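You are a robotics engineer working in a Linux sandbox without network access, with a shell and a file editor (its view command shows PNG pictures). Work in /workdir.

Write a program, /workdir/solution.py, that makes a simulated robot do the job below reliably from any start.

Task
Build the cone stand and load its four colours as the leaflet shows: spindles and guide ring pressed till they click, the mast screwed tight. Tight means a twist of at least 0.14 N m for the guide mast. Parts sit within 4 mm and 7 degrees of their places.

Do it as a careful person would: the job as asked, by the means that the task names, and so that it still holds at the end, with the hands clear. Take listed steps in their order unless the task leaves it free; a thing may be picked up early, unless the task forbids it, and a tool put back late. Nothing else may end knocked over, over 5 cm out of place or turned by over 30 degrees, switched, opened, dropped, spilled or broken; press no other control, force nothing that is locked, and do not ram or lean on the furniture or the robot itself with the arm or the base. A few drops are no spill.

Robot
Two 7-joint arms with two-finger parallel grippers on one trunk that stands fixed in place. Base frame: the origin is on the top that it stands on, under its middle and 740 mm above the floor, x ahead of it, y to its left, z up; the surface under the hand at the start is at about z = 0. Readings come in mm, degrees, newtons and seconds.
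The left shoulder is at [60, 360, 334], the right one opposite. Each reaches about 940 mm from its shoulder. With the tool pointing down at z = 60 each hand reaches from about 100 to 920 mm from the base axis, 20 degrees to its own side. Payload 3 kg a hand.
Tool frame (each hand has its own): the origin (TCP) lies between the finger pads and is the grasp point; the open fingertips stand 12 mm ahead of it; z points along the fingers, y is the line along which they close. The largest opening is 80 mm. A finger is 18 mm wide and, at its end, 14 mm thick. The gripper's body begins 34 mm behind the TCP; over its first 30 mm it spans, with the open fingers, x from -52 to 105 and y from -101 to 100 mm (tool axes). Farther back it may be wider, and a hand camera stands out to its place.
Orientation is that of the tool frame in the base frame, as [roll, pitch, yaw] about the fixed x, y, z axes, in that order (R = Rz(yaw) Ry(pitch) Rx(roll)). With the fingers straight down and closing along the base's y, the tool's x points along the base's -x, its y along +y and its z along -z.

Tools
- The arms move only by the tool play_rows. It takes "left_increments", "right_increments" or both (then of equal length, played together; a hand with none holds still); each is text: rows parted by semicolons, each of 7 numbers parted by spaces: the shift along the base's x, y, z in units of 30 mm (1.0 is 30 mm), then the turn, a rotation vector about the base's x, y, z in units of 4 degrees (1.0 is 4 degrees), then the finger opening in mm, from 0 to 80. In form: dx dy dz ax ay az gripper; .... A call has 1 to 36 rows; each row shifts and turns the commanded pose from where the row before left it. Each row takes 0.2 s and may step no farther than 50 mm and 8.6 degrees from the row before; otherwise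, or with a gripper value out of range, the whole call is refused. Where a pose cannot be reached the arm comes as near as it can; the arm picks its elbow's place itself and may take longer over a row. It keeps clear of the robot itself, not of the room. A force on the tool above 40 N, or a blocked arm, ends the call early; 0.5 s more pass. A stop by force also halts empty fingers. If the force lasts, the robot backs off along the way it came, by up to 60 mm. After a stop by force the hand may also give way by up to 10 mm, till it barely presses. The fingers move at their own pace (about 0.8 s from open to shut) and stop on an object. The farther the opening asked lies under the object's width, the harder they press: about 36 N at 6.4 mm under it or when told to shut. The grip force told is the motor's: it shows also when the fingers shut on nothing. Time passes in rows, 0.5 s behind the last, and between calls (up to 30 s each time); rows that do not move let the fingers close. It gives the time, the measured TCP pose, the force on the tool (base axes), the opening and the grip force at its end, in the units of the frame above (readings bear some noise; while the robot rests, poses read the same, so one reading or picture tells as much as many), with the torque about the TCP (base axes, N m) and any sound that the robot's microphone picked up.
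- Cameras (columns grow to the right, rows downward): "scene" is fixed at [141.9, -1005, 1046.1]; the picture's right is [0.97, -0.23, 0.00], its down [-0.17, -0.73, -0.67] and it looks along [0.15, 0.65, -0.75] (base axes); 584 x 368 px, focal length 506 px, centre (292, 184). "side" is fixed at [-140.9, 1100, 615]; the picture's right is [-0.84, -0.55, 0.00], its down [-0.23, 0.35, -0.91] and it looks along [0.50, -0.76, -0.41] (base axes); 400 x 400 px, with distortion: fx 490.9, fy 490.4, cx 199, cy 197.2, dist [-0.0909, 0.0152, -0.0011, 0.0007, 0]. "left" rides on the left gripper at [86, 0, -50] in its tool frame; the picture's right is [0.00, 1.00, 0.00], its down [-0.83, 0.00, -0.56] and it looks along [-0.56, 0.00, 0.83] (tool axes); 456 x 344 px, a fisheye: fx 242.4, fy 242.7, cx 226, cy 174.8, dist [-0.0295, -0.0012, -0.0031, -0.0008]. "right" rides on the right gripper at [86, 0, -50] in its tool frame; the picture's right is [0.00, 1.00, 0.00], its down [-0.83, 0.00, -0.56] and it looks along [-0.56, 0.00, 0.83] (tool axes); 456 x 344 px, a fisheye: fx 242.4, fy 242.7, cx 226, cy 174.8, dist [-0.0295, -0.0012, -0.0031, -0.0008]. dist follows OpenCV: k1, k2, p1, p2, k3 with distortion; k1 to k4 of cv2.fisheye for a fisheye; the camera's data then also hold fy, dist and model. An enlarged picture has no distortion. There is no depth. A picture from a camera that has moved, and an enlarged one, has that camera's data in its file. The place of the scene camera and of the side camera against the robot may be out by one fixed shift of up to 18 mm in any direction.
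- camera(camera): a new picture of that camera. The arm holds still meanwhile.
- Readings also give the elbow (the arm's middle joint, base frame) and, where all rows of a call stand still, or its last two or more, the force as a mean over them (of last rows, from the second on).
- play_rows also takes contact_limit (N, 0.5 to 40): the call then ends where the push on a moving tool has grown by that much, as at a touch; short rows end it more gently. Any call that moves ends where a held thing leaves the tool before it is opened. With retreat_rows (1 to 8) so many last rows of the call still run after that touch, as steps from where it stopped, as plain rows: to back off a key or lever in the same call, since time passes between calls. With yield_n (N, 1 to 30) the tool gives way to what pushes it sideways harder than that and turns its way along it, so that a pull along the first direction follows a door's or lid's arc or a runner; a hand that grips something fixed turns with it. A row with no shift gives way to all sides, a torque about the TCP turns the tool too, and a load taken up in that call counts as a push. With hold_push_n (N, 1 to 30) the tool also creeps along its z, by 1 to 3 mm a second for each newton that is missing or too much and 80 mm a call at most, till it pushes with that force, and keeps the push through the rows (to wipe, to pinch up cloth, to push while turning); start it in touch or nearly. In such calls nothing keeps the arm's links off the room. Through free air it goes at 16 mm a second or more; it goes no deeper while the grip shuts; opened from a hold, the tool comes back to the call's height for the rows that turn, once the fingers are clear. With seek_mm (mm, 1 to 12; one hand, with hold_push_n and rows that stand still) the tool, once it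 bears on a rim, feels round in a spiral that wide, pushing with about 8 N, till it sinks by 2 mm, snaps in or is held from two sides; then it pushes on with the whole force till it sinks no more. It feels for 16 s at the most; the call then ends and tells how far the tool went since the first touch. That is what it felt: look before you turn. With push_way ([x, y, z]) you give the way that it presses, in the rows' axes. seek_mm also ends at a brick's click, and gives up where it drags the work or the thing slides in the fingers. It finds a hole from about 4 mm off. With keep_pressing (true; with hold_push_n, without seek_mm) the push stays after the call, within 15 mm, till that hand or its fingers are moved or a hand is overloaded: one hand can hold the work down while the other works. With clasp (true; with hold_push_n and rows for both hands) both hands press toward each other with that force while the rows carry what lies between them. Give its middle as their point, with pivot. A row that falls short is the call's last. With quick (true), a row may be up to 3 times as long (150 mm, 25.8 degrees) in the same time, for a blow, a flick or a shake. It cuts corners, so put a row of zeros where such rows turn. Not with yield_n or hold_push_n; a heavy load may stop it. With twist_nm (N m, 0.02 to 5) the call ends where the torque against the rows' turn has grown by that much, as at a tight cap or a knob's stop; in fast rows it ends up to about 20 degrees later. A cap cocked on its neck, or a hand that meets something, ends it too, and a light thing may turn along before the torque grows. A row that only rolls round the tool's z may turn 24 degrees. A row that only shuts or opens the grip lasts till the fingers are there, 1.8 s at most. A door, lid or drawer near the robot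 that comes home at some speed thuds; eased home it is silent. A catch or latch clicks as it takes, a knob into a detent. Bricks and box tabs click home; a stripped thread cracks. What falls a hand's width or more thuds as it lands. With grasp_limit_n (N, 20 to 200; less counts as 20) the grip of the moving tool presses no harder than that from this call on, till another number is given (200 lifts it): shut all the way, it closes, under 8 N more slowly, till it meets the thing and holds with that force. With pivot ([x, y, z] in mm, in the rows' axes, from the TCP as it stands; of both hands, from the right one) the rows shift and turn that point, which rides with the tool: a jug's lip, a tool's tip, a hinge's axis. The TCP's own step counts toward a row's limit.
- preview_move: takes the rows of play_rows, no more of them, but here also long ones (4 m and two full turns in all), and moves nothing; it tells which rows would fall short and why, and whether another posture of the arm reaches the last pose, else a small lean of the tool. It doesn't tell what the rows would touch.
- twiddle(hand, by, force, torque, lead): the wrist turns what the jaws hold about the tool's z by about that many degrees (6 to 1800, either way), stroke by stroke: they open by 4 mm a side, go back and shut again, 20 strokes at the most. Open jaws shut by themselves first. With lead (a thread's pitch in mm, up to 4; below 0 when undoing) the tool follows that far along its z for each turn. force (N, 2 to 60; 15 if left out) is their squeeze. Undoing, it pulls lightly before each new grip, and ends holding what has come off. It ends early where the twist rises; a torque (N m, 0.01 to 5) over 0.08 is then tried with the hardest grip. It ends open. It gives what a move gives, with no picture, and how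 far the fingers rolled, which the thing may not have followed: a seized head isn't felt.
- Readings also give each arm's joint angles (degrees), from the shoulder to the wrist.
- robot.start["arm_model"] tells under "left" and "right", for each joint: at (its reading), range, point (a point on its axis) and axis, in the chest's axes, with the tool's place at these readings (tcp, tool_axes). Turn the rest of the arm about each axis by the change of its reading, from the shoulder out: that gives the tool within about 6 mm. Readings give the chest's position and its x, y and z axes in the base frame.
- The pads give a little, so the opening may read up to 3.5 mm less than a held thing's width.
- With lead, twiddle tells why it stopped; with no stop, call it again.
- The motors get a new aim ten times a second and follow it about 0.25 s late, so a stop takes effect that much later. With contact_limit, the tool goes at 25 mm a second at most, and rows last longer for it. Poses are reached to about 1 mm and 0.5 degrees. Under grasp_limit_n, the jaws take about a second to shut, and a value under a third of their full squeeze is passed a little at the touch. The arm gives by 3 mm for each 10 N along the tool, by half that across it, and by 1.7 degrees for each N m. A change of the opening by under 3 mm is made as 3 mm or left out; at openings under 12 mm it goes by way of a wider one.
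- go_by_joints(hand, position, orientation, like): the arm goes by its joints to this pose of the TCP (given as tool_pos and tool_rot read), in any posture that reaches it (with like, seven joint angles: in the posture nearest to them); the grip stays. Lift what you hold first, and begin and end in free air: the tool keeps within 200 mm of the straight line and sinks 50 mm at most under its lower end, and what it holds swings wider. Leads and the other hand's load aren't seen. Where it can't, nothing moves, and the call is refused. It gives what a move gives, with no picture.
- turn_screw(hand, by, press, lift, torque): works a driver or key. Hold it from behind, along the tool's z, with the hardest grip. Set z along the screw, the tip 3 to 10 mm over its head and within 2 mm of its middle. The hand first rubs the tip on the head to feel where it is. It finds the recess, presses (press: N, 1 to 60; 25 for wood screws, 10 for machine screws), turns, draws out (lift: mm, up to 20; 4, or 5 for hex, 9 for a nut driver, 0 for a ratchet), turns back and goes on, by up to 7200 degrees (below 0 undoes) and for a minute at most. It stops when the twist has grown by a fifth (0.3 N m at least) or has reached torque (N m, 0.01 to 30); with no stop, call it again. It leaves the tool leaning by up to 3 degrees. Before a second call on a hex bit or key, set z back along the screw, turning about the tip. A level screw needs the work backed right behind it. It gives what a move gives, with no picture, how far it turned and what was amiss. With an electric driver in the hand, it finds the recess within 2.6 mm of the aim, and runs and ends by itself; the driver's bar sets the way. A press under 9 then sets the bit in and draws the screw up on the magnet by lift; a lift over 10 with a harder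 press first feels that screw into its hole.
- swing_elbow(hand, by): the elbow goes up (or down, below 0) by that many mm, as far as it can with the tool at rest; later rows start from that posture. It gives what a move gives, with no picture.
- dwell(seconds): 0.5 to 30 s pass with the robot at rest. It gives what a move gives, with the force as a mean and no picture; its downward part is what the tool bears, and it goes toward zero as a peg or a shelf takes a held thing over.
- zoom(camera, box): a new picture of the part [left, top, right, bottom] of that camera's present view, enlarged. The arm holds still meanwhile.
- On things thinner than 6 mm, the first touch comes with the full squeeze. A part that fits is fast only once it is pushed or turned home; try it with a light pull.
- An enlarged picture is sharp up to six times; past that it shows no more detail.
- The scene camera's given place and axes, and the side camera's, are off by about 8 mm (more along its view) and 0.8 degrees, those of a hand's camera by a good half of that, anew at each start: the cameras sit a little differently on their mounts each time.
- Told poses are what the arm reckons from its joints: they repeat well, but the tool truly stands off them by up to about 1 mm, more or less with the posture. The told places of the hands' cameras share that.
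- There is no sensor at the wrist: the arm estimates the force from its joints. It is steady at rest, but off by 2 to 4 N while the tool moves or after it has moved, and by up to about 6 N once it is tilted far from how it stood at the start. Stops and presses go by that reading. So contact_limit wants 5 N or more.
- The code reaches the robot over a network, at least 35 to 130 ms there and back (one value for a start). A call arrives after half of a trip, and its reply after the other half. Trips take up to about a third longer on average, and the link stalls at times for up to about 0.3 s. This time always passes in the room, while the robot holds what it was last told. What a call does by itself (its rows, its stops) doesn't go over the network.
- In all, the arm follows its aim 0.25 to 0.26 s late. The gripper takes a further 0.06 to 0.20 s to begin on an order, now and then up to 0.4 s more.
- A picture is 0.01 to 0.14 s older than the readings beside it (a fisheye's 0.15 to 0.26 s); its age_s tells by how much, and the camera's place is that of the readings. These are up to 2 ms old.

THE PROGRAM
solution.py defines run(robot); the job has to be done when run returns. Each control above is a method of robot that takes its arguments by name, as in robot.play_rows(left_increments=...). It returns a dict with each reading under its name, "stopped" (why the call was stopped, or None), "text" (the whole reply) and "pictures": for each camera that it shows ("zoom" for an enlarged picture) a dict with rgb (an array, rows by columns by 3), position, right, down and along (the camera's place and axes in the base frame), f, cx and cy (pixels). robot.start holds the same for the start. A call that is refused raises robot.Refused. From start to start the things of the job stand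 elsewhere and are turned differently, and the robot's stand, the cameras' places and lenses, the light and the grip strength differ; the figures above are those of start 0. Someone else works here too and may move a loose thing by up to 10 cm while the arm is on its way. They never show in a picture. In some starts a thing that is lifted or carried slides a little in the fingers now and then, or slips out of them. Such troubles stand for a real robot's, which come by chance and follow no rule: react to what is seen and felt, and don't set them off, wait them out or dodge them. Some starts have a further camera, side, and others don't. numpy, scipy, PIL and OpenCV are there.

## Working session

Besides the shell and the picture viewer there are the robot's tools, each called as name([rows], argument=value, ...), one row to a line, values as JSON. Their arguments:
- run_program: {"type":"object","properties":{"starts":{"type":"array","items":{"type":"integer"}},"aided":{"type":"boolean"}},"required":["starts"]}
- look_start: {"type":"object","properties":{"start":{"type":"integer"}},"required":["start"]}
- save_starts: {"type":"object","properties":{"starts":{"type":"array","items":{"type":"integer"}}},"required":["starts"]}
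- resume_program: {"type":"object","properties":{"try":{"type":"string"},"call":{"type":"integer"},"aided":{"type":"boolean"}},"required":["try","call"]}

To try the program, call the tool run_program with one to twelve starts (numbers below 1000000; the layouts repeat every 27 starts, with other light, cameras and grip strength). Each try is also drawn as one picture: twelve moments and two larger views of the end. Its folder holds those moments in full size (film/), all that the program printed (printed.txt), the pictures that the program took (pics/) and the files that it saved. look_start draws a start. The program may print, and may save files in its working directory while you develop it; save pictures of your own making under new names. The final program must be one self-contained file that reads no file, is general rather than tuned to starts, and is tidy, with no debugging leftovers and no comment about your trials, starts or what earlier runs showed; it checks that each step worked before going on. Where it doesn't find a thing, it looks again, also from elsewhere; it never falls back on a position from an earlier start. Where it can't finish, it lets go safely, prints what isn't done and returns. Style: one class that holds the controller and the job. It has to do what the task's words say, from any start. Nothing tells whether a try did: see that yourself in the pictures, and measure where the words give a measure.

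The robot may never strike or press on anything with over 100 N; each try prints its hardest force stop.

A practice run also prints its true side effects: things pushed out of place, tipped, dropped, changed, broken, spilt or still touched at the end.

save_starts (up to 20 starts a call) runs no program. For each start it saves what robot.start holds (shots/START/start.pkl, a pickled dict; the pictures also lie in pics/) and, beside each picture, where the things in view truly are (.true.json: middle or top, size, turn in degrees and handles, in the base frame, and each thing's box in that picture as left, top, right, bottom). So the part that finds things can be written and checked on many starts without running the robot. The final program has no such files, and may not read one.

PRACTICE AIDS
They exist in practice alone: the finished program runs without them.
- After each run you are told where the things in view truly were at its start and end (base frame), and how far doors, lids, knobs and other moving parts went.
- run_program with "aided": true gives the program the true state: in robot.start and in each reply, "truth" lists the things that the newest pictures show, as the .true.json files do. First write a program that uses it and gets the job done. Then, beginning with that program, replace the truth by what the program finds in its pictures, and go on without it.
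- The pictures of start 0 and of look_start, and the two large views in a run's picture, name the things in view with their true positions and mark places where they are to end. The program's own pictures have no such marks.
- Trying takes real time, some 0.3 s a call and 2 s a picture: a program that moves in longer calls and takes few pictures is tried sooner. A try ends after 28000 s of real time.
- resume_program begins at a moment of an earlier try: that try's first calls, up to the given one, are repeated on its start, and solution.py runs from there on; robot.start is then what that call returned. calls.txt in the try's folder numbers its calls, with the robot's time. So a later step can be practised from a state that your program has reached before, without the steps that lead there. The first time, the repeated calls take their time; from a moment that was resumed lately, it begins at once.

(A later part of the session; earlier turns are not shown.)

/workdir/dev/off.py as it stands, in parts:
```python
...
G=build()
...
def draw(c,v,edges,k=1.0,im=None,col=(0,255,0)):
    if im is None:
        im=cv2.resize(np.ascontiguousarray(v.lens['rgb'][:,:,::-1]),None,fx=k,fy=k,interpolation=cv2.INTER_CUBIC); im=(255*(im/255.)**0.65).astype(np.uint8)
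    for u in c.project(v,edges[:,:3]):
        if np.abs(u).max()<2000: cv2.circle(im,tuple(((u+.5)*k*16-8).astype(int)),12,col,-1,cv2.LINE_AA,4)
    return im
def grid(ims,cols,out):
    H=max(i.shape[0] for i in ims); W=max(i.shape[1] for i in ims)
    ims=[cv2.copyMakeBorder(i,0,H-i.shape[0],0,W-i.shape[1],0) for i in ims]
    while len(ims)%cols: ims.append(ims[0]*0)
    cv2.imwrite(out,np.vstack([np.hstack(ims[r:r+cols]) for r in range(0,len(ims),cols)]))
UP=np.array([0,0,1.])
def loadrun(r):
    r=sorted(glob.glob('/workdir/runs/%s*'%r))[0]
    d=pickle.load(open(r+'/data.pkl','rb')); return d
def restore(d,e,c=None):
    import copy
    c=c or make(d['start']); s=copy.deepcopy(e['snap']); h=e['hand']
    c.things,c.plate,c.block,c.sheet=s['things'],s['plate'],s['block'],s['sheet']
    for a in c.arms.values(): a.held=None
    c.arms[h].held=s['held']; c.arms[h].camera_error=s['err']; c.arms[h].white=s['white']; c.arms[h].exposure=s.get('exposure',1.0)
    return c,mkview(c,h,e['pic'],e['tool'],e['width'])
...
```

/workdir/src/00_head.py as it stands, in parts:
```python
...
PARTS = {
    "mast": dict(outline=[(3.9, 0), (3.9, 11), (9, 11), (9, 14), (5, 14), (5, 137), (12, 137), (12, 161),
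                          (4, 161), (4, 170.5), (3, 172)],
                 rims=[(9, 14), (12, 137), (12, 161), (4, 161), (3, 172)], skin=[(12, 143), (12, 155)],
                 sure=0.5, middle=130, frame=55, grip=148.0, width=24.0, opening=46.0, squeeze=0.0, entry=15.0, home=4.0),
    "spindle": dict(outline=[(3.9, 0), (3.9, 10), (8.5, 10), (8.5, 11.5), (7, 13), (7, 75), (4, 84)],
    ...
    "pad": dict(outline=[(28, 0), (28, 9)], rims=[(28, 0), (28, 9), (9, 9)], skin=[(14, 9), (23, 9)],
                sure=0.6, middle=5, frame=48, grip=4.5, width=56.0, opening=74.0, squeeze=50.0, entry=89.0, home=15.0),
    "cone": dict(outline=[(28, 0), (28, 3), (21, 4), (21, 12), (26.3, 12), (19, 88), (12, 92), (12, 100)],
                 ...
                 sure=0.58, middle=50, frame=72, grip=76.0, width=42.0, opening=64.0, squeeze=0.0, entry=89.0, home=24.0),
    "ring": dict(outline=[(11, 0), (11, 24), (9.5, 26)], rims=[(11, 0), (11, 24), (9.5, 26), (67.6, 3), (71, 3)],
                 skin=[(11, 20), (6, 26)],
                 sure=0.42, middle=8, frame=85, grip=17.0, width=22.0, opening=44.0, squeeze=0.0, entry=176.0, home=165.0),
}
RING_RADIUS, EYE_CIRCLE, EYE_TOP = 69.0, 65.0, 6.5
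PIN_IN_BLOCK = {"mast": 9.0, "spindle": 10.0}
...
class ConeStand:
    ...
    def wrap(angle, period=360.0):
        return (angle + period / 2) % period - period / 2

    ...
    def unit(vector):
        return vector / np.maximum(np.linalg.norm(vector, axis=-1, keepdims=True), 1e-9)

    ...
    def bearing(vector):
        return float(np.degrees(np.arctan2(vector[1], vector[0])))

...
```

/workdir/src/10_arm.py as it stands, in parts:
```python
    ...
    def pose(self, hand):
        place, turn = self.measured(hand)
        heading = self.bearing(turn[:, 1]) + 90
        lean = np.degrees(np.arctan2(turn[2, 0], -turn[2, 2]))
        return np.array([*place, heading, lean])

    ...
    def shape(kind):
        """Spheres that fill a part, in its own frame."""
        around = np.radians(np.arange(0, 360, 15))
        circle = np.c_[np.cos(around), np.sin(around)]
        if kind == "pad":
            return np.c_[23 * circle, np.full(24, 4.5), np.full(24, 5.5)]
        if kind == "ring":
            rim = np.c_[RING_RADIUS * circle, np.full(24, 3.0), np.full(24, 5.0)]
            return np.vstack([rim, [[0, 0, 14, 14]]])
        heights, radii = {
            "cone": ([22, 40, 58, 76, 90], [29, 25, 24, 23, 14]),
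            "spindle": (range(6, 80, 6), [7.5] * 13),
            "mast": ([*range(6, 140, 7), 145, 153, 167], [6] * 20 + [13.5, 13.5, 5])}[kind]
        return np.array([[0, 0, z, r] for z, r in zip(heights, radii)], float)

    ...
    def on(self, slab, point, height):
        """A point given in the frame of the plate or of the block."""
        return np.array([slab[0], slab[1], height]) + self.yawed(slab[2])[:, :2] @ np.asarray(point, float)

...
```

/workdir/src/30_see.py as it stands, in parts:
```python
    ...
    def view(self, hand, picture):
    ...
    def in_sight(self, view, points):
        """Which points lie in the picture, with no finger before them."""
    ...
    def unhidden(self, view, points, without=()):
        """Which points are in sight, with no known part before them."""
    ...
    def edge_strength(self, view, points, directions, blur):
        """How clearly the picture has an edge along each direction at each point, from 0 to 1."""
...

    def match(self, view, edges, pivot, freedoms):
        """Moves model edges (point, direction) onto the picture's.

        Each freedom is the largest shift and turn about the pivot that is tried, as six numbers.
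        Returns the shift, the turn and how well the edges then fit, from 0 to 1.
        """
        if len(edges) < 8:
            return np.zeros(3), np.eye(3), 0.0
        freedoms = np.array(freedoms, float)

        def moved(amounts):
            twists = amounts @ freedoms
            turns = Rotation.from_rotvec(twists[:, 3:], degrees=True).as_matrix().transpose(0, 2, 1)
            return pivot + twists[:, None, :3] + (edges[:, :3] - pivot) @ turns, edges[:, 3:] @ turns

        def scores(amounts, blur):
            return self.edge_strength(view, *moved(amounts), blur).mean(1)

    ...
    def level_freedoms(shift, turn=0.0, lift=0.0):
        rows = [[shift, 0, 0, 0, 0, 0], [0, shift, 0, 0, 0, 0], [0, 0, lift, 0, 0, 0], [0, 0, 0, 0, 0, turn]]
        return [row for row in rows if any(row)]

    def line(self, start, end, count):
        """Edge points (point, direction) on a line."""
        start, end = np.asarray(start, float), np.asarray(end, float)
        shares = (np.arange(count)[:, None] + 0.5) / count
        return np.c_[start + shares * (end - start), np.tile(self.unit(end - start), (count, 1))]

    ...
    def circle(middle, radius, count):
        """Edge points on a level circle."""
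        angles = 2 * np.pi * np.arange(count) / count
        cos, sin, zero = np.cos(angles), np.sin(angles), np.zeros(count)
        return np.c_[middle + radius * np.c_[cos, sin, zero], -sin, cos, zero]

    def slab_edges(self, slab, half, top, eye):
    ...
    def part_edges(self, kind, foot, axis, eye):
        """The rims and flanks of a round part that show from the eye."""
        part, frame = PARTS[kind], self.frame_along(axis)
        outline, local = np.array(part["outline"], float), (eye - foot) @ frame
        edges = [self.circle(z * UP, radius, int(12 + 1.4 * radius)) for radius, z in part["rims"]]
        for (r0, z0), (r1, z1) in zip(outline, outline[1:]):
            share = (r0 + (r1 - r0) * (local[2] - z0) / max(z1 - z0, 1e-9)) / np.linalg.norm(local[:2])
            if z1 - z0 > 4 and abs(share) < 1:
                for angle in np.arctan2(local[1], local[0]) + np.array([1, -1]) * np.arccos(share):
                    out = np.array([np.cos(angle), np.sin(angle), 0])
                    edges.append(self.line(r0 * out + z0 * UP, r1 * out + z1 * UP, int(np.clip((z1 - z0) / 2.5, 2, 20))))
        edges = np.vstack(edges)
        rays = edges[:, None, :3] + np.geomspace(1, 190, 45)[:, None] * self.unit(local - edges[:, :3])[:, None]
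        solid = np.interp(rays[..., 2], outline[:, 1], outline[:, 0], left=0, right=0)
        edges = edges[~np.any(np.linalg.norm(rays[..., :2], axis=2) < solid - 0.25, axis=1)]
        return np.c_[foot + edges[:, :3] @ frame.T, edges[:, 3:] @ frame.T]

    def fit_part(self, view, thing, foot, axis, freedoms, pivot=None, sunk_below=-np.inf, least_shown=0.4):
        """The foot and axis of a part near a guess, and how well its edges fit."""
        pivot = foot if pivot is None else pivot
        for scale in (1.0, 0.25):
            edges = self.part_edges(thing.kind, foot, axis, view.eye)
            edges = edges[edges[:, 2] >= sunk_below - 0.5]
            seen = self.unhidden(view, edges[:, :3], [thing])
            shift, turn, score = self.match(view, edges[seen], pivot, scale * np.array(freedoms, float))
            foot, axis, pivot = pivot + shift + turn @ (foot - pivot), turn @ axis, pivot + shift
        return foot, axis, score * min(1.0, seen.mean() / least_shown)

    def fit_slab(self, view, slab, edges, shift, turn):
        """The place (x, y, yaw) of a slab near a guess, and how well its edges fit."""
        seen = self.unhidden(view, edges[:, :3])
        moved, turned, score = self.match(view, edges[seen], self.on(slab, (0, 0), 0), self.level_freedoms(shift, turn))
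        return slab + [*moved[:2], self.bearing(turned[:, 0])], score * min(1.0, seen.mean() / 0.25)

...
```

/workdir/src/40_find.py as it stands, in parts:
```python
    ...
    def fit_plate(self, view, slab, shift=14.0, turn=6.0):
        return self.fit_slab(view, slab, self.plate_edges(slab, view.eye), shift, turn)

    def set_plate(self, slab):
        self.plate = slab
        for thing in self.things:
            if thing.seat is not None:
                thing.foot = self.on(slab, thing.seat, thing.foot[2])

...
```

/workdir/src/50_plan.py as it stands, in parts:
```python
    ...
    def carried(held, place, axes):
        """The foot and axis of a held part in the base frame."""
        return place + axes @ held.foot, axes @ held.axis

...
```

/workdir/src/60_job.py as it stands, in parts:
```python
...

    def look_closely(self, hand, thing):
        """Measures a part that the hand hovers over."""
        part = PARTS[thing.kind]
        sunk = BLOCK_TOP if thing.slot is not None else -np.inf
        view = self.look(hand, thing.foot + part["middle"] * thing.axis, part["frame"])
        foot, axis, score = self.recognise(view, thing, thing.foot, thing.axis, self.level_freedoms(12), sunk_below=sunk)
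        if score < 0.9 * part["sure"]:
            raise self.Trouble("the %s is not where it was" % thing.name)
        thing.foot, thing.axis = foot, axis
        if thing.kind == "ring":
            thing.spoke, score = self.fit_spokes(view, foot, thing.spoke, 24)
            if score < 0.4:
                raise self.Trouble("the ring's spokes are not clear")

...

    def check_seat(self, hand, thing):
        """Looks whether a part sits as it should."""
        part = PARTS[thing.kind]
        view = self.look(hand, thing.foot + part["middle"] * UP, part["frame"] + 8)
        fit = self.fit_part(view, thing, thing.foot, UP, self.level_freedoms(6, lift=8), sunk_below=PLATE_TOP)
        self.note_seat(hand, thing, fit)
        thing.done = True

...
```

```bash
cd /workdir && cat > dev/t9.py <<'E'
import sys; sys.path.insert(0,'/workdir/dev')
from off import *
PH,PT=G['PLATE_HALF'],G['PLATE_TOP']
def sil(c,slab,half,top,eye):
    corners = np.array([[1, 1], [-1, 1], [-1, -1], [1, -1]]) * half
    edges = []
    for first, second in zip(corners, np.roll(corners, -1, axis=0)):
        count = int(np.linalg.norm(second - first) / 8)
        middle = c.on(slab, (first + second) / 2, 0)
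        z = 0 if (eye - middle)[:2] @ (middle - slab)[:2] > 0 else top
        edges.append(c.line(c.on(slab, first, z), c.on(slab, second, z), count))
    return np.vstack(edges)
def stand_edges(c,v,slab,parts=True):
    holes = [c.circle(c.on(slab, hole, PT), 4.2, 14) for hole in G['HOLES'] if not any(t.seat is not None and np.all(t.seat == hole) for t in c.things)]
    e=np.vstack([sil(c,slab,(PH,PH),PT,v.eye),*holes]); out=[e[c.unhidden(v,e[:,:3])]]
    if parts:
        for t in c.things:
            if t.seat is not None and t.kind in('mast','spindle'):
                e=c.part_edges(t.kind,c.on(slab,t.seat,t.foot[2]),UP,v.eye); e=e[e[:,2]>PT]
                out.append(e[c.unhidden(v,e[:,:3],[t])])
    return np.vstack(out)
res=[]
for r in ('019_start1','019_start2','019_start3','019_start4'):
    d=loadrun(r)
    for e in d['views']:
        if e['tag']!='present': continue
        c,v=restore(d,e)
        T=[t for t in e['truth'] if 'stand base' in t['name']]
        if not T: continue
        true=np.array([*T[0]['centre'][:2],c.wrap(T[0]['yaw']+90)])
        a,sa=c.fit_plate(v,c.plate)
        row=[a-true]; sc=[sa]
        for parts in (False,True):
            m,t,s=c.match(v,stand_edges(c,v,c.plate,parts),c.on(c.plate,(0,0),0),c.level_freedoms(14,6))
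            row.append(c.plate+[*m[:2],c.bearing(t[:,0])]-true); sc.append(s)
        res.append(row)
        if max(np.linalg.norm(x[:2]) for x in row)>1.9: print(r,e['n'],c.arms[e['hand']].held.thing.kind,'lean %.0f'%c.pose(e['hand'])[4],*[np.round(x,1) for x in row],np.array(sc))
res=np.array(res); print(len(res)); print(np.sqrt((res**2).mean(0))); print(np.abs(res).max(0))
E
python dev/t9.py
```

```text
019_start2 426 cone lean 1 [-1.4  1.9 -1. ] [-1.4  1.9 -1. ] [-0.1 -0.6 -1.9] [0.87 0.87 0.64]
019_start3 167 spindle lean 12 [-0.4  1.2 -0.5] [-0.4  1.2 -0.5] [-1.3  1.5 -0.6] [0.91 0.91 0.76]
019_start3 312 pad lean 32 [-1.1  0.9 -0.8] [-1.1  0.9 -0.8] [-2.   0.7 -0.3] [0.85 0.85 0.67]
019_start4 138 spindle lean -12 [ 2.4 -1.3  0.1] [ 3.3 -0.4 -0.1] [0.5 0.7 0.6] [0.76 0.83 0.81]
019_start4 280 pad lean -12 [ 4.5 -1.5  0.7] [4.5 0.  0.3] [1.  1.5 0.2] [0.75 0.78 0.78]
019_start4 287 pad lean -12 [ 4.6 -1.7  0.7] [ 4.4 -0.5  0.7] [0.5 0.5 0.5] [0.74 0.77 0.77]
36
[[1.45 0.91 0.52]
 [1.47 0.85 0.52]
 [0.91 0.82 0.54]]
[[4.57 1.92 1.03]
 [4.47 1.92 1.03]
 [2.   1.68 1.94]]
```

```bash
cd /workdir && cat > dev/t10.py <<'E'
exec(open('/workdir/dev/t9.py').read().split('res=[]')[0])
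ims=[]
for r,n in (('019_start4',280),('019_start2',426)):
    d=loadrun(r); e=at(d,n); c,v=restore(d,e)
    T=[t for t in e['truth'] if 'stand base' in t['name']]
    true=np.array([*T[0]['centre'][:2],c.wrap(T[0]['yaw']+90)])
    print(v.eye,true,c.arms[e['hand']].camera_error)
    im=draw(c,v,stand_edges(c,v,true),2.0)
    ims.append(im[:500])
grid(ims,1,'/tmp/a.png')
E
python dev/t10.py
```

```text
[ 434.64 -140.89  171.02] [368.   6. -20.] [-5.43  2.81 -2.33 -0.06 -0.34  0.08]
[301.9   18.41 256.47] [360.  -3.  13.] [-2.48 -0.06 -5.59  0.22  0.46  0.32]
```

View /tmp/a.png

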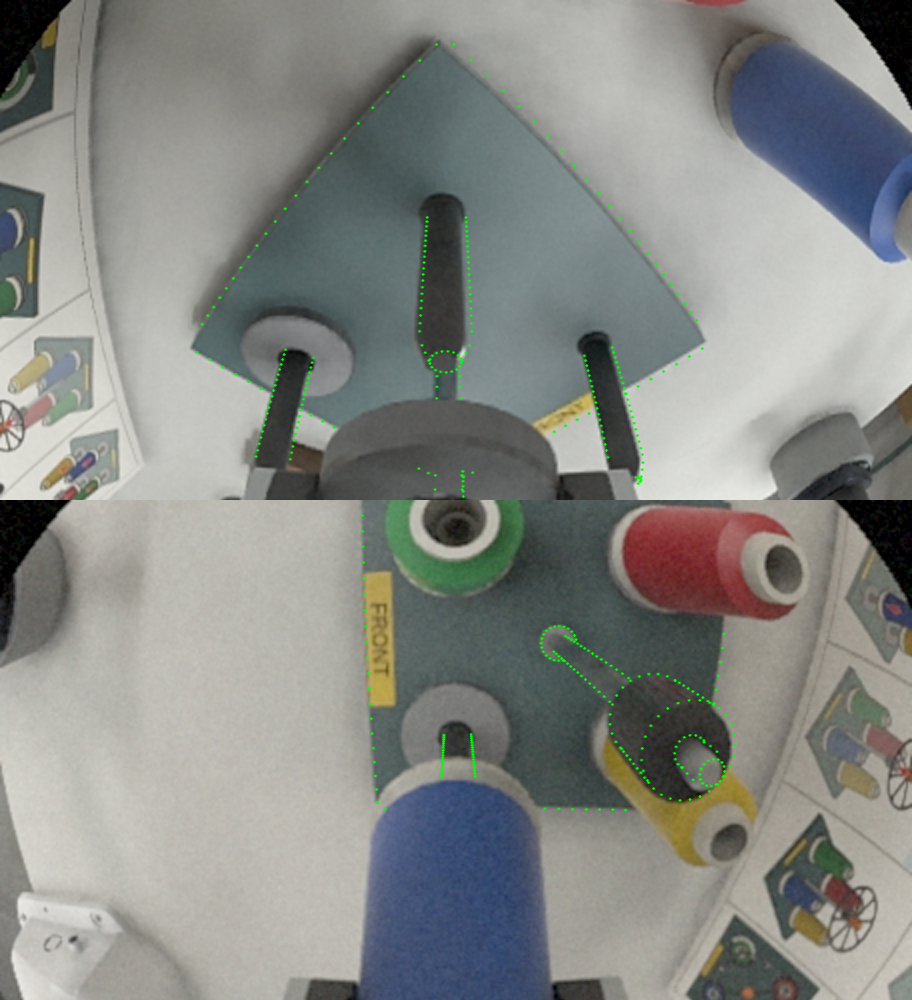

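```bash
cd /workdir && grep -h " cal " runs/019*/log.txt; cat > dev/t10.py <<'E'
exec(open('/workdir/dev/t9.py').read().split('res=[]')[0])
def feats(c,v,slab,kinds,top):
    holes = [c.circle(c.on(slab, hole, PT), 4.2, 20) for hole in G['HOLES'] if not any(t.seat is not None and np.all(t.seat == hole) for t in c.things)]
    e=np.vstack([np.zeros((0,6)),*holes]+([c.slab_edges(slab,(PH,PH),PT,c.on(slab,(0,0),500))[::top]] if top else [])); out=[e[c.unhidden(v,e[:,:3])]] if len(e) else []
    for t in c.things:
        if t.seat is not None and t.kind in kinds:
            e=c.part_edges(t.kind,c.on(slab,t.seat,t.foot[2]),UP,v.eye); e=e[e[:,2]>=PT]
            out.append(e[c.unhidden(v,e[:,:3],[t])])
    return np.vstack(out)
res=[]
for r in ('019_start1','019_start2','019_start3','019_start4'):
    d=loadrun(r); ref=None
    for e in d['views']:
        if e['tag']=='approach' and ref is None: ref=e['snap']['plate']
        if e['tag']!='present': continue
        c,v=restore(d,e); held=c.arms[e['hand']].held
        seat=min(G['HOLES'],key=lambda s:np.linalg.norm((c.on(c.plate,s,0)-c.carried(held,*v.tool)[0])[:2]))
        row=[]; sc=[]
        for kinds,top in ((('mast','spindle'),0),(('mast','spindle'),1),(('mast','spindle'),2),(('mast','spindle','cone'),1)):
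            c.set_plate(ref+[2,-2,1.]); slab=c.plate
            for rng in ((14,6),(2,1)):
                m,t,s=c.match(v,feats(c,v,slab,kinds,top),c.on(slab,(0,0),0),c.level_freedoms(*rng))
                slab=slab+[*m[:2],c.bearing(t[:,0])]; c.set_plate(slab)
            row.append((c.on(slab,seat,0)-c.on(ref,seat,0))[:2]); sc.append(s)
        res.append(row)
        if max(np.linalg.norm(x[:2]) for x in row)>1.5: print(r,e['n'],held.thing.kind,'lean %.0f'%c.pose(e['hand'])[4],*[np.round(x,1) for x in row],np.array(sc))
res=np.linalg.norm(np.array(res),axis=2); print(len(res)); print(np.sqrt((res**2).mean(0))); print(np.abs(res).max(0))
E
python dev/t10.py
```

```text
 37 cal left [ 0.3 -4.7 -4.3 -0.3  0.   0.5] [325.9  18.   18.6]
 69 cal right [ 0.5 -1.5  0.5 -0.3  0.1 -0.2] [325.9  18.4  18.7]
 36 cal left [-2.5 -0.1 -5.6  0.2  0.5  0.3] [359.6  -3.3  12.6]
 67 cal right [-5.2 -1.6 -1.5 -0.1  0.3  0. ] [359.7  -2.5  12.5]
 36 cal left [-1.8 -2.8 -6.5 -0.2  0.3  0.4] [357.8  -5.8   3.5]
 67 cal right [-3.5 -2.1 -0.3 -0.1  0.2  0.2] [358.3  -5.2   3.6]
 36 cal left [ 0.2  0.1 -1.3  0.1 -0.  -0.1] [367.4   7.5 -19.6]
 67 cal right [-5.4  2.8 -2.3 -0.1 -0.3  0.1] [368.8   7.  -19.6]
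019_start2 331 pad lean 12 [-0.1 -2.2] [-0.2 -2.2] [-0.1 -2.2] [-0.2 -2.2] [0.66 0.69 0.68 0.69]
019_start2 355 cone lean 1 [-1.8 -0.5] [-0.3 -0.6] [-1.7 -0.5] [-0.3 -0.6] [0.68 0.7  0.69 0.7 ]
019_start2 379 cone lean 0 [-0.3 -1.5] [-0.3 -1.5] [-0.2 -1.4] [-0. -1.] [0.72 0.73 0.72 0.76]
019_start2 401 cone lean 0 [ 1.2 -1.5] [-1.6 -1.3] [ 0.2 -1.8] [-2.5 -1.6] [0.6  0.66 0.62 0.69]
019_start4 138 spindle lean -12 [ 0.3 -0.7] [ 0.9 -1.2] [ 1.  -1.1] [ 0.9 -1.2] [0.89 0.85 0.86 0.85]
36
[1.   1.02 0.99 1.07]
[2.21 2.25 2.22 2.95]
```

```bash
cd /workdir && grep -h "hold fit" runs/019*/log.txt | cut -c1-120 | awk '{print}' | sed -e 's/  */ /g' | head -40; cat > dev/t8.py <<'E'
import sys; sys.path.insert(0,'/workdir/dev')
from off import *
ims=[]
for r,ns in (('019_start4',(197,167)),('019_start2',None)):
    d=loadrun(r)
    es=[e for e in d['views'] if e['tag']=='check_hold']
    es=[e for e in es if e['n'] in ns] if ns else [es[0],es[2],es[-2],es[-1]]
    for e in es:
        c,v=restore(d,e); held=c.arms[e['hand']].held
        foot,axis=c.carried(held,*v.tool)
        ed=c.part_edges(held.thing.kind,foot,axis,v.eye); ed=ed[c.unhidden(v,ed[:,:3],[held.thing])]
        ims.append(draw(c,v,ed,440/v.lens['rgb'].shape[1]))
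grid(ims,3,'/tmp/a.png')
E
python dev/t8.py
```

```text
 84 hold fit [-0.2 0. 0. ] tilt 0.0 0.62 true-est [-0.9 0.6 0.3] tilt 0 w 23.4 27.4
 83 hold fit [ 1.2 -0. 0.2] tilt 0.7 0.67 true-est [-0.3 -1.3 0.6] tilt 1 w 23.4 31.9
111 hold fit [-4.1 0. 5.6] tilt 0.1 0.58 true-est [-0.2 0.3 0.1] tilt 1 w 13.3 31.6
138 hold fit [-1.5 -0. 2.7] tilt 2.1 0.70 true-est [-0.4 0.1 -0.4] tilt 0 w 13.3 32.3
167 hold fit [-2.1 0. 0.2] tilt 0.4 0.89 true-est [ 0.1 0.2 -0.2] tilt 0 w 13.3 31.9
197 hold fit [ 1.5 -0. 0.2] tilt 5.3 0.72 true-est [-0.2 -1.5 -0.5] tilt 0 w 13.3 32.4
228 hold fit [-6.5 -0. 5.1] tilt -4.2 0.57 true-est [ 0.4 -0.2 0.2] tilt 0 w 49.7 2.5
281 hold fit [-3.1 -0. 2.1] tilt 1.0 0.54 true-est [-0.8 -0.3 0.1] tilt 0 w 50.4 1.9
305 hold fit [-3.6 -0. 1.9] tilt 1.7 0.58 true-est [ 0.3 0.1 -0.2] tilt 0 w 49.0 2.8
332 hold fit [-4.1 0. 1.9] tilt 2.4 0.46 true-est [ 0.5 -1.4 0.3] tilt 0 w 50.8 2.2
356 hold fit [-0.1 0. 0.4] tilt 0.4 0.67 true-est [-0.3 0.6 0.2] tilt 0 w 42.0 31.8
380 hold fit [-0.1 -0. 2.1] tilt 2.2 0.59 true-est [-0.1 0.1 -0.2] tilt 0 w 42.0 31.7
402 hold fit [1. 0. 0.2] tilt 0.4 0.79 true-est [ 0.5 0.2 -0. ] tilt 0 w 42.3 31.8
427 hold fit [ 0.1 -0. 0.5] tilt 1.2 0.64 true-est [-0.2 0.5 0.1] tilt 0 w 41.6 32.4
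453 hold fit [-3.8 0. 0.8] tilt -0.6 0.64 true-est [0.6 1.2 0.3] tilt 0 w 21.3 31.1
 82 hold fit [ 0.4 -0. 0.3] tilt 0.5 0.70 true-est [ 0. -1.1 -0.4] tilt 0 w 23.2 34.7
110 hold fit [-1.5 -0. 1.2] tilt 1.2 0.84 true-est [-0. 0.1 -0.5] tilt 1 w 13.3 35.0
138 hold fit [-0.3 -0. 1.5] tilt 2.0 0.77 true-est [ 0.3 0.7 -0.1] tilt 0 w 13.3 34.5
168 hold fit [-1.9 0. 1.4] tilt 1.4 0.87 true-est [ 0.4 0.3 -0.1] tilt 0 w 13.3 35.1
197 hold fit [ 1.7 -0. -0.3] tilt 5.4 0.76 true-est [-0.8 -0.8 0.1] tilt 0 w 13.3 35.0
262 hold fit [-4.5 0. 1. ] tilt -6.1 0.50 true-est [-0.5 0.6 -1.1] tilt 1 w 50.2 2.6
291 hold fit [-4.4 0. 2.9] tilt 0.4 0.43 true-est [ 0.2 -1.1 0.3] tilt 0 w 49.0 3.7
313 hold fit [-7.3 0. 3.5] tilt -7.9 0.62 true-est [-1.2 0.3 -0.9] tilt 0 w 50.2 2.1
 83 hold fit [ 0.5 -0. 0.8] tilt 0.6 0.70 true-est [-0.5 -1.1 -0.2] tilt 0 w 23.5 42.0
113 hold fit [-2.1 0. 3. ] tilt 2.3 0.75 true-est [-1.2 -0.2 0.2] tilt 0 w 13.1 42.4
139 hold fit [ 0. 0. -0.2] tilt 3.8 0.78 true-est [ 0. -0.4 -0.1] tilt 1 w 13.3 41.6
167 hold fit [-0.7 -0. 0.6] tilt 0.4 0.89 true-est [-0.4 0.1 -0.3] tilt 0 w 13.1 41.9
197 hold fit [ 2.6 0. -1. ] tilt 6.7 0.66 true-est [-1. -0.9 -0. ] tilt 0 w 13.1 42.0
229 hold fit [-6.1 -0. 4.4] tilt -3.3 0.54 true-est [ 0.6 -0.6 0.4] tilt 0 w 48.6 4.5
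281 hold fit [-3.2 0. 2.5] tilt 1.7 0.57 true-est [-0.8 0.1 -0.1] tilt 1 w 48.8 4.1
288 hold fit [-4.7 -0. 0.4] tilt -12.2 0.45 true-est [-1. 1.9 0.9] tilt 16 w 48.8 4.1
```

View /tmp/a.png

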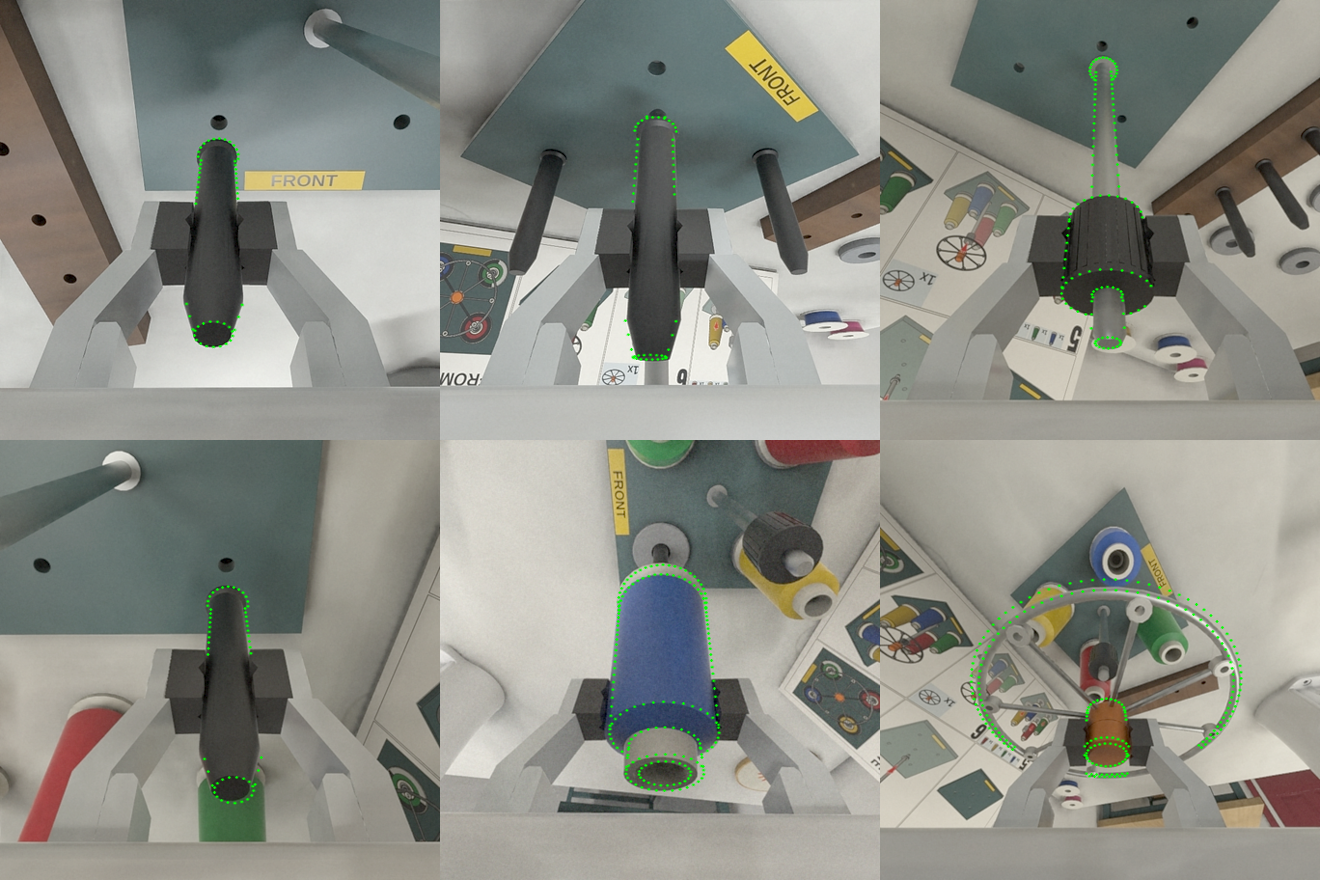

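```bash
cd /workdir && cat > dev/t8.py <<'E'
import sys; sys.path.insert(0,'/workdir/dev')
from off import *
d=loadrun('019_start2'); ims=[]
for e in d['views']:
    if e['n']<440 or e['tag'] not in('look_closely','check_hold','check_seat'): continue
    c,v=restore(d,e); ring=c.things[-1]; held=c.arms[e['hand']].held
    foot,axis=(ring.foot,UP) if held is None else c.carried(held,*v.tool)
    G['PARTS']['ring']['rims']=[(11,0),(11,24),(9.5,26)]
    f2,_,s=c.fit_part(v,ring,foot,axis,c.level_freedoms(4))
    print(e['n'],e['tag'],foot,f2,s,[ (t['centre'],t['size']) for t in e['truth'] if 'ring' in t['name']], v.eye-foot)
    for z in (1,2,3,4,5):
        row=[]
        for r in np.arange(61,72.1,.5):
            ed=c.circle(f2+z*UP,r,200); ed=ed[c.in_sight(v,ed[:,:3])]
            row.append(c.edge_strength(v,ed[None,:,:3],ed[None,:,3:],1.2).mean())
        print(z,' '.join('%2d'%(100*x) for x in row))
    ims.append(draw(c,v,np.vstack([c.circle(f2+3*UP,r,100) for r in (65,)]),650/v.lens['rgb'].shape[1]))
print(' ',' '.join('%2d'%r if r%1==0 else ' .' for r in np.arange(61,72.1,.5)))
grid([ims[0],ims[-1]],2,'/tmp/a.png')
E
python dev/t8.py
```

```text
444 look_closely [ 439.9  -417.08    0.  ] [ 444.9  -415.02    0.  ] 0.6551353924249735 [([446.0, -416.0, 13.0], [142.0, 142.0, 26.0])] [-79.24  19.1  171.55]
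1 42 48 53 57 60 63 60 58 58 44 33 44 57 54 60 59 49 46 55 64 63 59 55
2 46 50 54 58 62 64 64 55 50 26 43 52 58 56 59 56 49 55 64 64 60 61 60
3 49 52 55 59 63 64 60 38 40 52 44 52 56 56 53 62 56 59 62 66 65 62 57
4 51 54 56 59 60 54 47 36 58 57 43 48 47 59 64 61 58 62 69 68 63 56 48
5 52 55 55 53 49 54 54 47 63 55 38 34 59 66 52 62 71 69 67 63 55 46 39
453 check_hold [358.39  -2.12 208.7 ] [358.6    0.58 208.7 ] 0.5828006294949932 [([359.0, -1.0, 222.0], [142.0, 142.0, 26.0])] [-30.09 -74.87  71.66]
1 19 17 17 18 19 19 26 30 34 44 55 62 65 64 67 65 54 51 52 56 64 62 50
2 21 21 21 23 27 30 34 37 38 47 57 61 59 57 59 52 44 54 65 66 72 67 52
3 27 29 30 31 34 36 37 36 36 41 53 57 56 48 47 55 59 70 75 70 71 67 55
4 33 33 31 30 32 37 38 36 37 41 46 51 54 51 61 69 75 77 74 62 67 59 42
5 31 30 33 34 37 37 36 33 31 36 46 54 62 65 70 75 74 72 59 59 55 43 30
461 check_seat [359.72  -3.7  165.  ] [360.15  -1.72 165.  ] 0.6264504557508574 [([360.0, -3.0, 178.0], [142.0, 142.0, 26.0])] [-29.06 -75.67 117.37]
1 29 29 28 29 33 35 35 35 38 48 59 62 54 57 56 53 55 60 69 70 67 66 63
2 28 29 31 38 38 39 39 40 41 45 53 57 57 57 57 61 62 63 66 70 70 68 62
3 34 33 37 41 40 39 39 37 38 46 53 60 61 52 63 66 65 61 72 68 69 64 52
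4 37 35 40 40 40 36 40 40 41 48 56 59 59 63 67 65 66 67 71 62 61 51 34
5 38 37 40 38 38 41 42 42 44 50 55 61 64 68 66 66 67 65 56 49 42 33 26
  61  . 62  . 63  . 64  . 65  . 66  . 67  . 68  . 69  . 70  . 71  . 72
```

View /tmp/a.png

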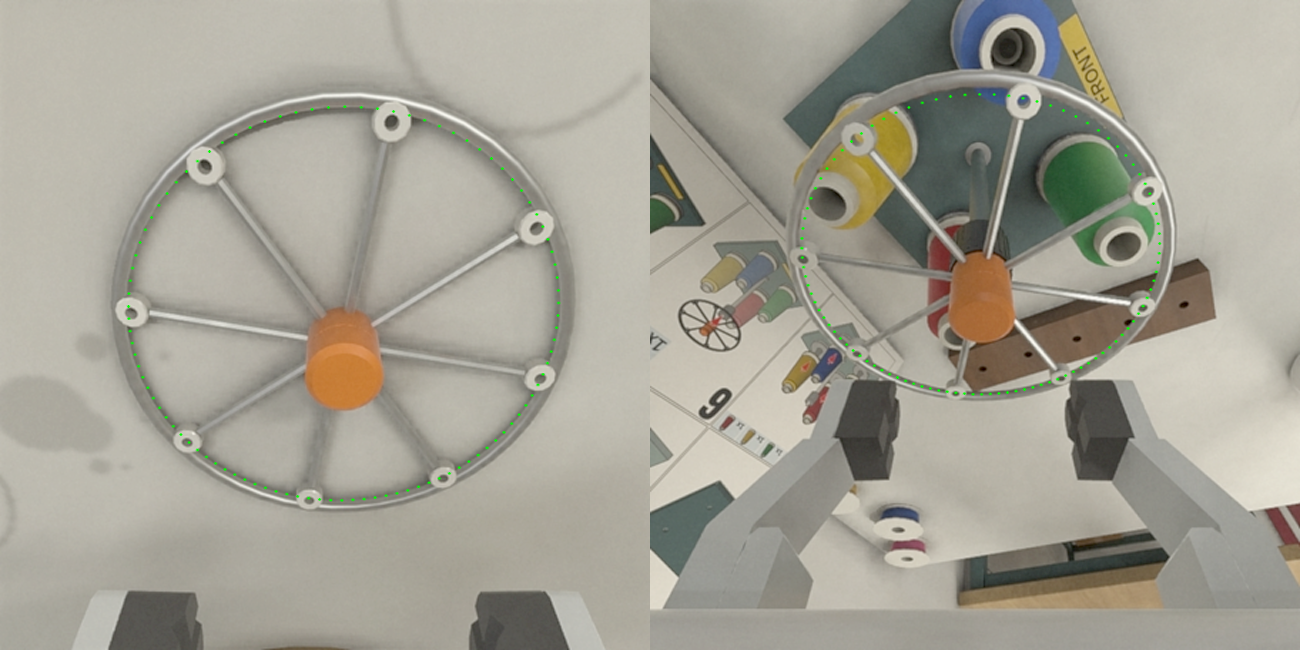

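```bash
cd /workdir && cat > dev/t8.py <<'E'
import sys; sys.path.insert(0,'/workdir/dev')
from off import *
d=loadrun('019_start2'); V=[]
for e in d['views']:
    if e['n']<440 or e['tag'] not in('look_closely','check_hold','check_seat'): continue
    c,v=restore(d,e); ring=c.things[-1]; held=c.arms[e['hand']].held
    foot,axis=(ring.foot,UP) if held is None else c.carried(held,*v.tool)
    G['PARTS']['ring']['rims']=[(11,0),(11,24),(9.5,26)]
    f2,_,s=c.fit_part(v,ring,foot,axis,c.level_freedoms(6)); V.append((c,v,f2))
out=[]
for R in (68,68.5,69,69.5):
  for z in (2,2.5,3,3.5,4):
    for t in (1.6,2,2.4):
        ss=[]
        for c,v,f in V:
            ci=c.circle(f+z*UP,R,90); n=c.unit(np.cross(ci[:,3:],ci[:,:3]-v.eye))
            ed=np.vstack([ci+np.c_[s*t*n,0*n] for s in(1,-1)]); ed=ed[c.in_sight(v,ed[:,:3])]
            sh,_,s=c.match(v,ed,f,c.level_freedoms(1.5)); ss.append((s,*sh[:2]))
        out.append((np.mean([s[0] for s in ss]),R,z,t,np.ravel(ss)))
for o in sorted(out,key=lambda o:-o[0])[:6]: print('%.3f'%o[0],*o[1:])
E
python dev/t8.py
```

```text
0.699 68.5 2 2 [ 0.7   0.94 -0.18  0.71 -0.66 -0.34  0.68 -0.53 -0.65]
0.695 68 2.5 2 [ 0.69  0.41  0.03  0.71 -0.83 -0.67  0.69 -0.06 -0.91]
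0.695 68 3 2 [ 0.7   0.38 -0.05  0.71 -0.06 -0.38  0.68 -0.75 -1.27]
0.693 68 3 1.6 [ 0.68  0.5   0.    0.73  0.15 -0.9   0.67 -1.5  -1.17]
0.692 68 2.5 1.6 [ 0.69  0.47 -0.09  0.72  0.   -0.5   0.67 -1.17 -1.19]
0.690 68 3.5 2 [ 0.69  0.29 -0.    0.72 -0.81 -0.59  0.66 -0.95 -1.42]
```

```bash
cd /workdir && grep -h "twiddle" runs/019*/log.txt | cut -c1-520 | sed -e 's/F \[.*\] w/w/' | head -4
python - <<'E'
import re
def sub(f,a,b,n=1):
    s=open(f).read(); assert s.count(a)>=1,(f,a); open(f,'w').write(s.replace(a,b) if n==0 else s.replace(a,b,n))
f='src/00_head.py'
sub(f,'squeeze=50.0','squeeze=52.5')
sub(f,'rims=[(11, 0), (11, 24), (9.5, 26), (67.6, 3), (71, 3)],\n                 skin','rims=[(11, 0), (11, 24), (9.5, 26)], skin')
sub(f,'RING_RADIUS, EYE_CIRCLE, EYE_TOP = 69.0, 65.0, 6.5','HOOP_RADIUS, HOOP_HEIGHT, HOOP_WIRE, EYE_CIRCLE, EYE_TOP = 68.2, 2.7, 2.0, 65.0, 6.5')
sub('src/10_arm.py','RING_RADIUS','HOOP_RADIUS')
f='src/30_see.py'
sub(f,'''        edges = np.vstack(edges)
        rays =''','''        if kind == "ring":
            wire = self.circle(HOOP_HEIGHT * UP, HOOP_RADIUS, 72)
            aside = np.c_[HOOP_WIRE * self.unit(np.cross(wire[:, 3:], wire[:, :3] - local)), np.zeros((len(wire), 3))]
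            edges += [wire + aside, wire - aside]
        edges = np.vstack(edges)
        rays =''')
sub(f,'def match(self, view, edges, pivot, freedoms):','def match(self, view, edges, pivot, freedoms, reluctance=0.0):')
sub(f,'''        Returns the shift, the turn''','''        With reluctance, a larger move has to fit the better. Returns the shift, the turn''')
sub(f,'return self.edge_strength(view, *moved(amounts), blur).mean(1)','return self.edge_strength(view, *moved(amounts), blur).mean(1) - reluctance * (amounts ** 2).sum(1)')
s=open(f).read(); a=s.index('    def fit_part('); b=s.index('    def fit_slab(')
s=s[:a]+'''    def fit_part(self, view, thing, foot, axis, freedoms, pivot=None, sunk_below=-np.inf, least_shown=0.4,
                 reluctance=0.0):
        """The foot and axis of a part near a guess, and how well its edges fit. A gripped pad is an oval."""
        pivot, closing = foot if pivot is None else pivot, view.tool[1][:, 1]
        squash = 1 - view.opening / PARTS["pad"]["width"] if thing.kind == "pad" and thing.foot is None else 0.0
        for scale in (1.0, 0.25):
            edges = self.part_edges(thing.kind, foot, axis, view.eye)
            edges = edges[edges[:, 2] >= sunk_below - 0.5]
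            edges[:, :3] -= max(squash, 0) * np.outer((edges[:, :3] - foot) @ closing, closing)
            seen = self.unhidden(view, edges[:, :3], [thing])
            shift, turn, score = self.match(view, edges[seen], pivot, scale * np.array(freedoms, float),
                                            reluctance * scale)
            foot, axis, pivot = pivot + shift + turn @ (foot - pivot), turn @ axis, pivot + shift
        return foot, axis, score * min(1.0, seen.mean() / least_shown)

'''+s[b:]
open(f,'w').write(s)
E
cat > dev/t11.py <<'E'
import sys; sys.path.insert(0,'/workdir/dev')
from off import *
rng=np.random.default_rng(0); lam=float(sys.argv[1]); P=G['PARTS']
for r in sys.argv[2:]:
    d=loadrun(r)
    for e in d['views']:
        if e['tag']!='check_hold': continue
        c,v=restore(d,e); held=c.arms[e['hand']].held; part=P[held.thing.kind]
        foot,axis=c.carried(held,*v.tool); y=v.tool[1][:,1]; x=np.cross(y,axis)
        def full(foot,axis):
            return c.fit_part(v,held.thing,foot,axis,[[*(12*axis),0,0,0],[*(4*np.cross(y,axis)),0,0,0],[*(2*y),0,0,0],[0,0,0,*(14*y)]],pivot=foot+part['grip']*axis,reluctance=lam)
        def show(f): return '[%4.1f %4.1f %4.1f %5.1f] %.2f'%((f[0]-foot)@x,(f[0]-foot)@y,(f[0]-foot)@axis,np.degrees(np.cross(axis,f[1])@y),f[2])
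        t=time.time()
        a=c.fit_part(v,held.thing,foot,axis,[[*(1*x),0,0,0],[*(2*y),0,0,0]])
        b=full(foot,axis)
        R=Rotation.from_rotvec(y*rng.uniform(-8,8),degrees=True).as_matrix(); pv=foot+part['grip']*axis
        g=full(pv+R@(foot-pv)+axis*rng.uniform(3,9),R@axis)
        print(r[-1],e['n'],'%-7s'%held.thing.kind,show(a),show(b),show(g),'%.1f'%(time.time()-t))
E
python dev/t11.py 0.05 019_start2 019_start4
```

```text
 92   ! twiddle right t=239 [326.5  18.9 160.9] w 37.6 0.0 fingers rolled: 990.0
 93   ! twiddle right t=285 [326.   19.  158.3] w 37.6 0.1 fingers rolled: 500.0 | stopped: the twist at the wrist rose to the torque asked for
 89   ! twiddle right t=234 [360.3  -2.9 155.8] w 37.4 0.0 fingers rolled: 990.0
 90   ! twiddle right t=289 [360.8  -3.7 152.9] w 37.4 0.0 fingers rolled: 492.0 | stopped: the twist at the wrist rose to the torque asked for
2 83 mast    [ 0.4  0.1  0.0   0.0] 0.68 [-0.3  0.0 -0.1   0.3] 0.69 [-0.4  0.1  0.2   0.2] 0.69 1.3
2 111 spindle [ 0.4  1.0 -0.0   0.0] 0.81 [ 0.6  1.1 -0.8   0.8] 0.83 [ 0.6  1.1 -0.8   0.8] 0.83 0.6
2 138 spindle [-0.5 -0.7 -0.0   0.0] 0.80 [-0.2 -0.7 -0.9   0.7] 0.80 [-0.3 -0.7 -0.6   0.4] 0.80 0.4
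2 167 spindle [ 1.2 -0.1  0.0   0.0] 0.89 [ 1.5 -0.1  0.3  -0.3] 0.88 [ 1.4 -0.2  0.6  -0.6] 0.87 0.5
2 197 spindle [-0.4  0.5 -0.0   0.0] 0.74 [-0.6  0.5 -0.5   2.8] 0.81 [-0.6  0.5 -0.6   2.4] 0.80 0.5
2 228 pad     [ 0.3  0.5 -0.0   0.0] 0.64 [ 0.4  0.3 -1.1   0.9] 0.68 [ 0.3  0.3 -1.0   1.2] 0.68 0.8
2 281 pad     [-0.4  0.4 -0.0   0.0] 0.55 [-1.1  0.4  0.7   3.2] 0.62 [-1.5  0.3  1.2   3.2] 0.62 1.0
2 305 pad     [ 1.1  1.0  0.0   0.0] 0.59 [-0.8  0.6  1.6   3.5] 0.65 [-0.9  0.7  1.6   3.6] 0.66 0.8
2 332 pad     [ 1.2 -1.2  0.0   0.0] 0.54 [ 2.6 -1.5 -1.7   0.0] 0.66 [ 1.2 -1.3  0.8   4.8] 0.63 0.7
2 356 cone    [-0.1 -1.0  0.0   0.0] 0.81 [-0.2 -0.9 -0.1   0.2] 0.81 [-0.1 -1.0 -0.2   0.2] 0.81 1.1
2 380 cone    [-0.1 -1.3 -0.0   0.0] 0.79 [-0.4 -1.3 -0.1   0.3] 0.79 [-0.4 -1.3 -0.2   0.4] 0.79 1.2
2 402 cone    [-0.8 -0.2  0.0   0.0] 0.80 [-1.1 -0.2 -0.2   0.4] 0.81 [-1.4 -0.2 -0.2   0.5] 0.81 1.1
2 427 cone    [ 0.3 -1.3 -0.0   0.0] 0.80 [-0.9 -1.2  0.1   0.7] 0.82 [-0.7 -1.2  0.1   0.6] 0.82 1.2
2 453 ring    [ 1.3  0.9 -0.0   0.0] 0.63 [ 2.6  0.7 -0.1  -0.3] 0.65 [ 2.4  0.5 -0.0  -0.2] 0.63 1.1
4 83 mast    [ 0.0 -0.1 -0.0   0.0] 0.71 [-0.9 -0.1 -0.3   0.5] 0.71 [-0.8 -0.1 -0.3   0.5] 0.71 0.8
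4 113 spindle [ 0.1  0.7 -0.0   0.0] 0.83 [ 0.8  0.5 -0.9   0.4] 0.84 [ 0.7  0.5 -0.8   0.3] 0.84 0.3
4 139 spindle [ 1.1 -0.1 -0.0   0.0] 0.80 [ 0.1 -0.7  0.2   2.6] 0.81 [ 0.8 -0.2  0.3  -0.6] 0.80 0.3
4 167 spindle [ 0.2 -0.2 -0.0   0.0] 0.90 [ 0.2 -0.2 -0.1   0.2] 0.90 [-0.0 -0.2  0.5  -0.2] 0.90 0.4
4 197 spindle [ 1.2  0.8 -0.0   0.0] 0.73 [-0.7  0.9  0.2   1.4] 0.77 [-0.8  1.0  0.3   1.0] 0.77 0.4
4 229 pad     [ 0.0 -0.1 -0.0   0.0] 0.64 [ 0.7  0.2 -1.5  -0.1] 0.70 [ 0.8  0.2 -1.5  -0.2] 0.70 0.7
4 281 pad     [ 1.1  0.1 -0.0   0.0] 0.55 [ 1.4 -0.2 -0.7   1.7] 0.71 [ 1.5 -0.2 -0.7   1.7] 0.71 0.8
4 288 pad     [-0.7  0.7 -0.0   0.0] 0.33 [ 4.0 -0.0  1.0 -12.1] 0.66 [ 3.9 -0.0  1.0 -12.0] 0.66 0.8
```

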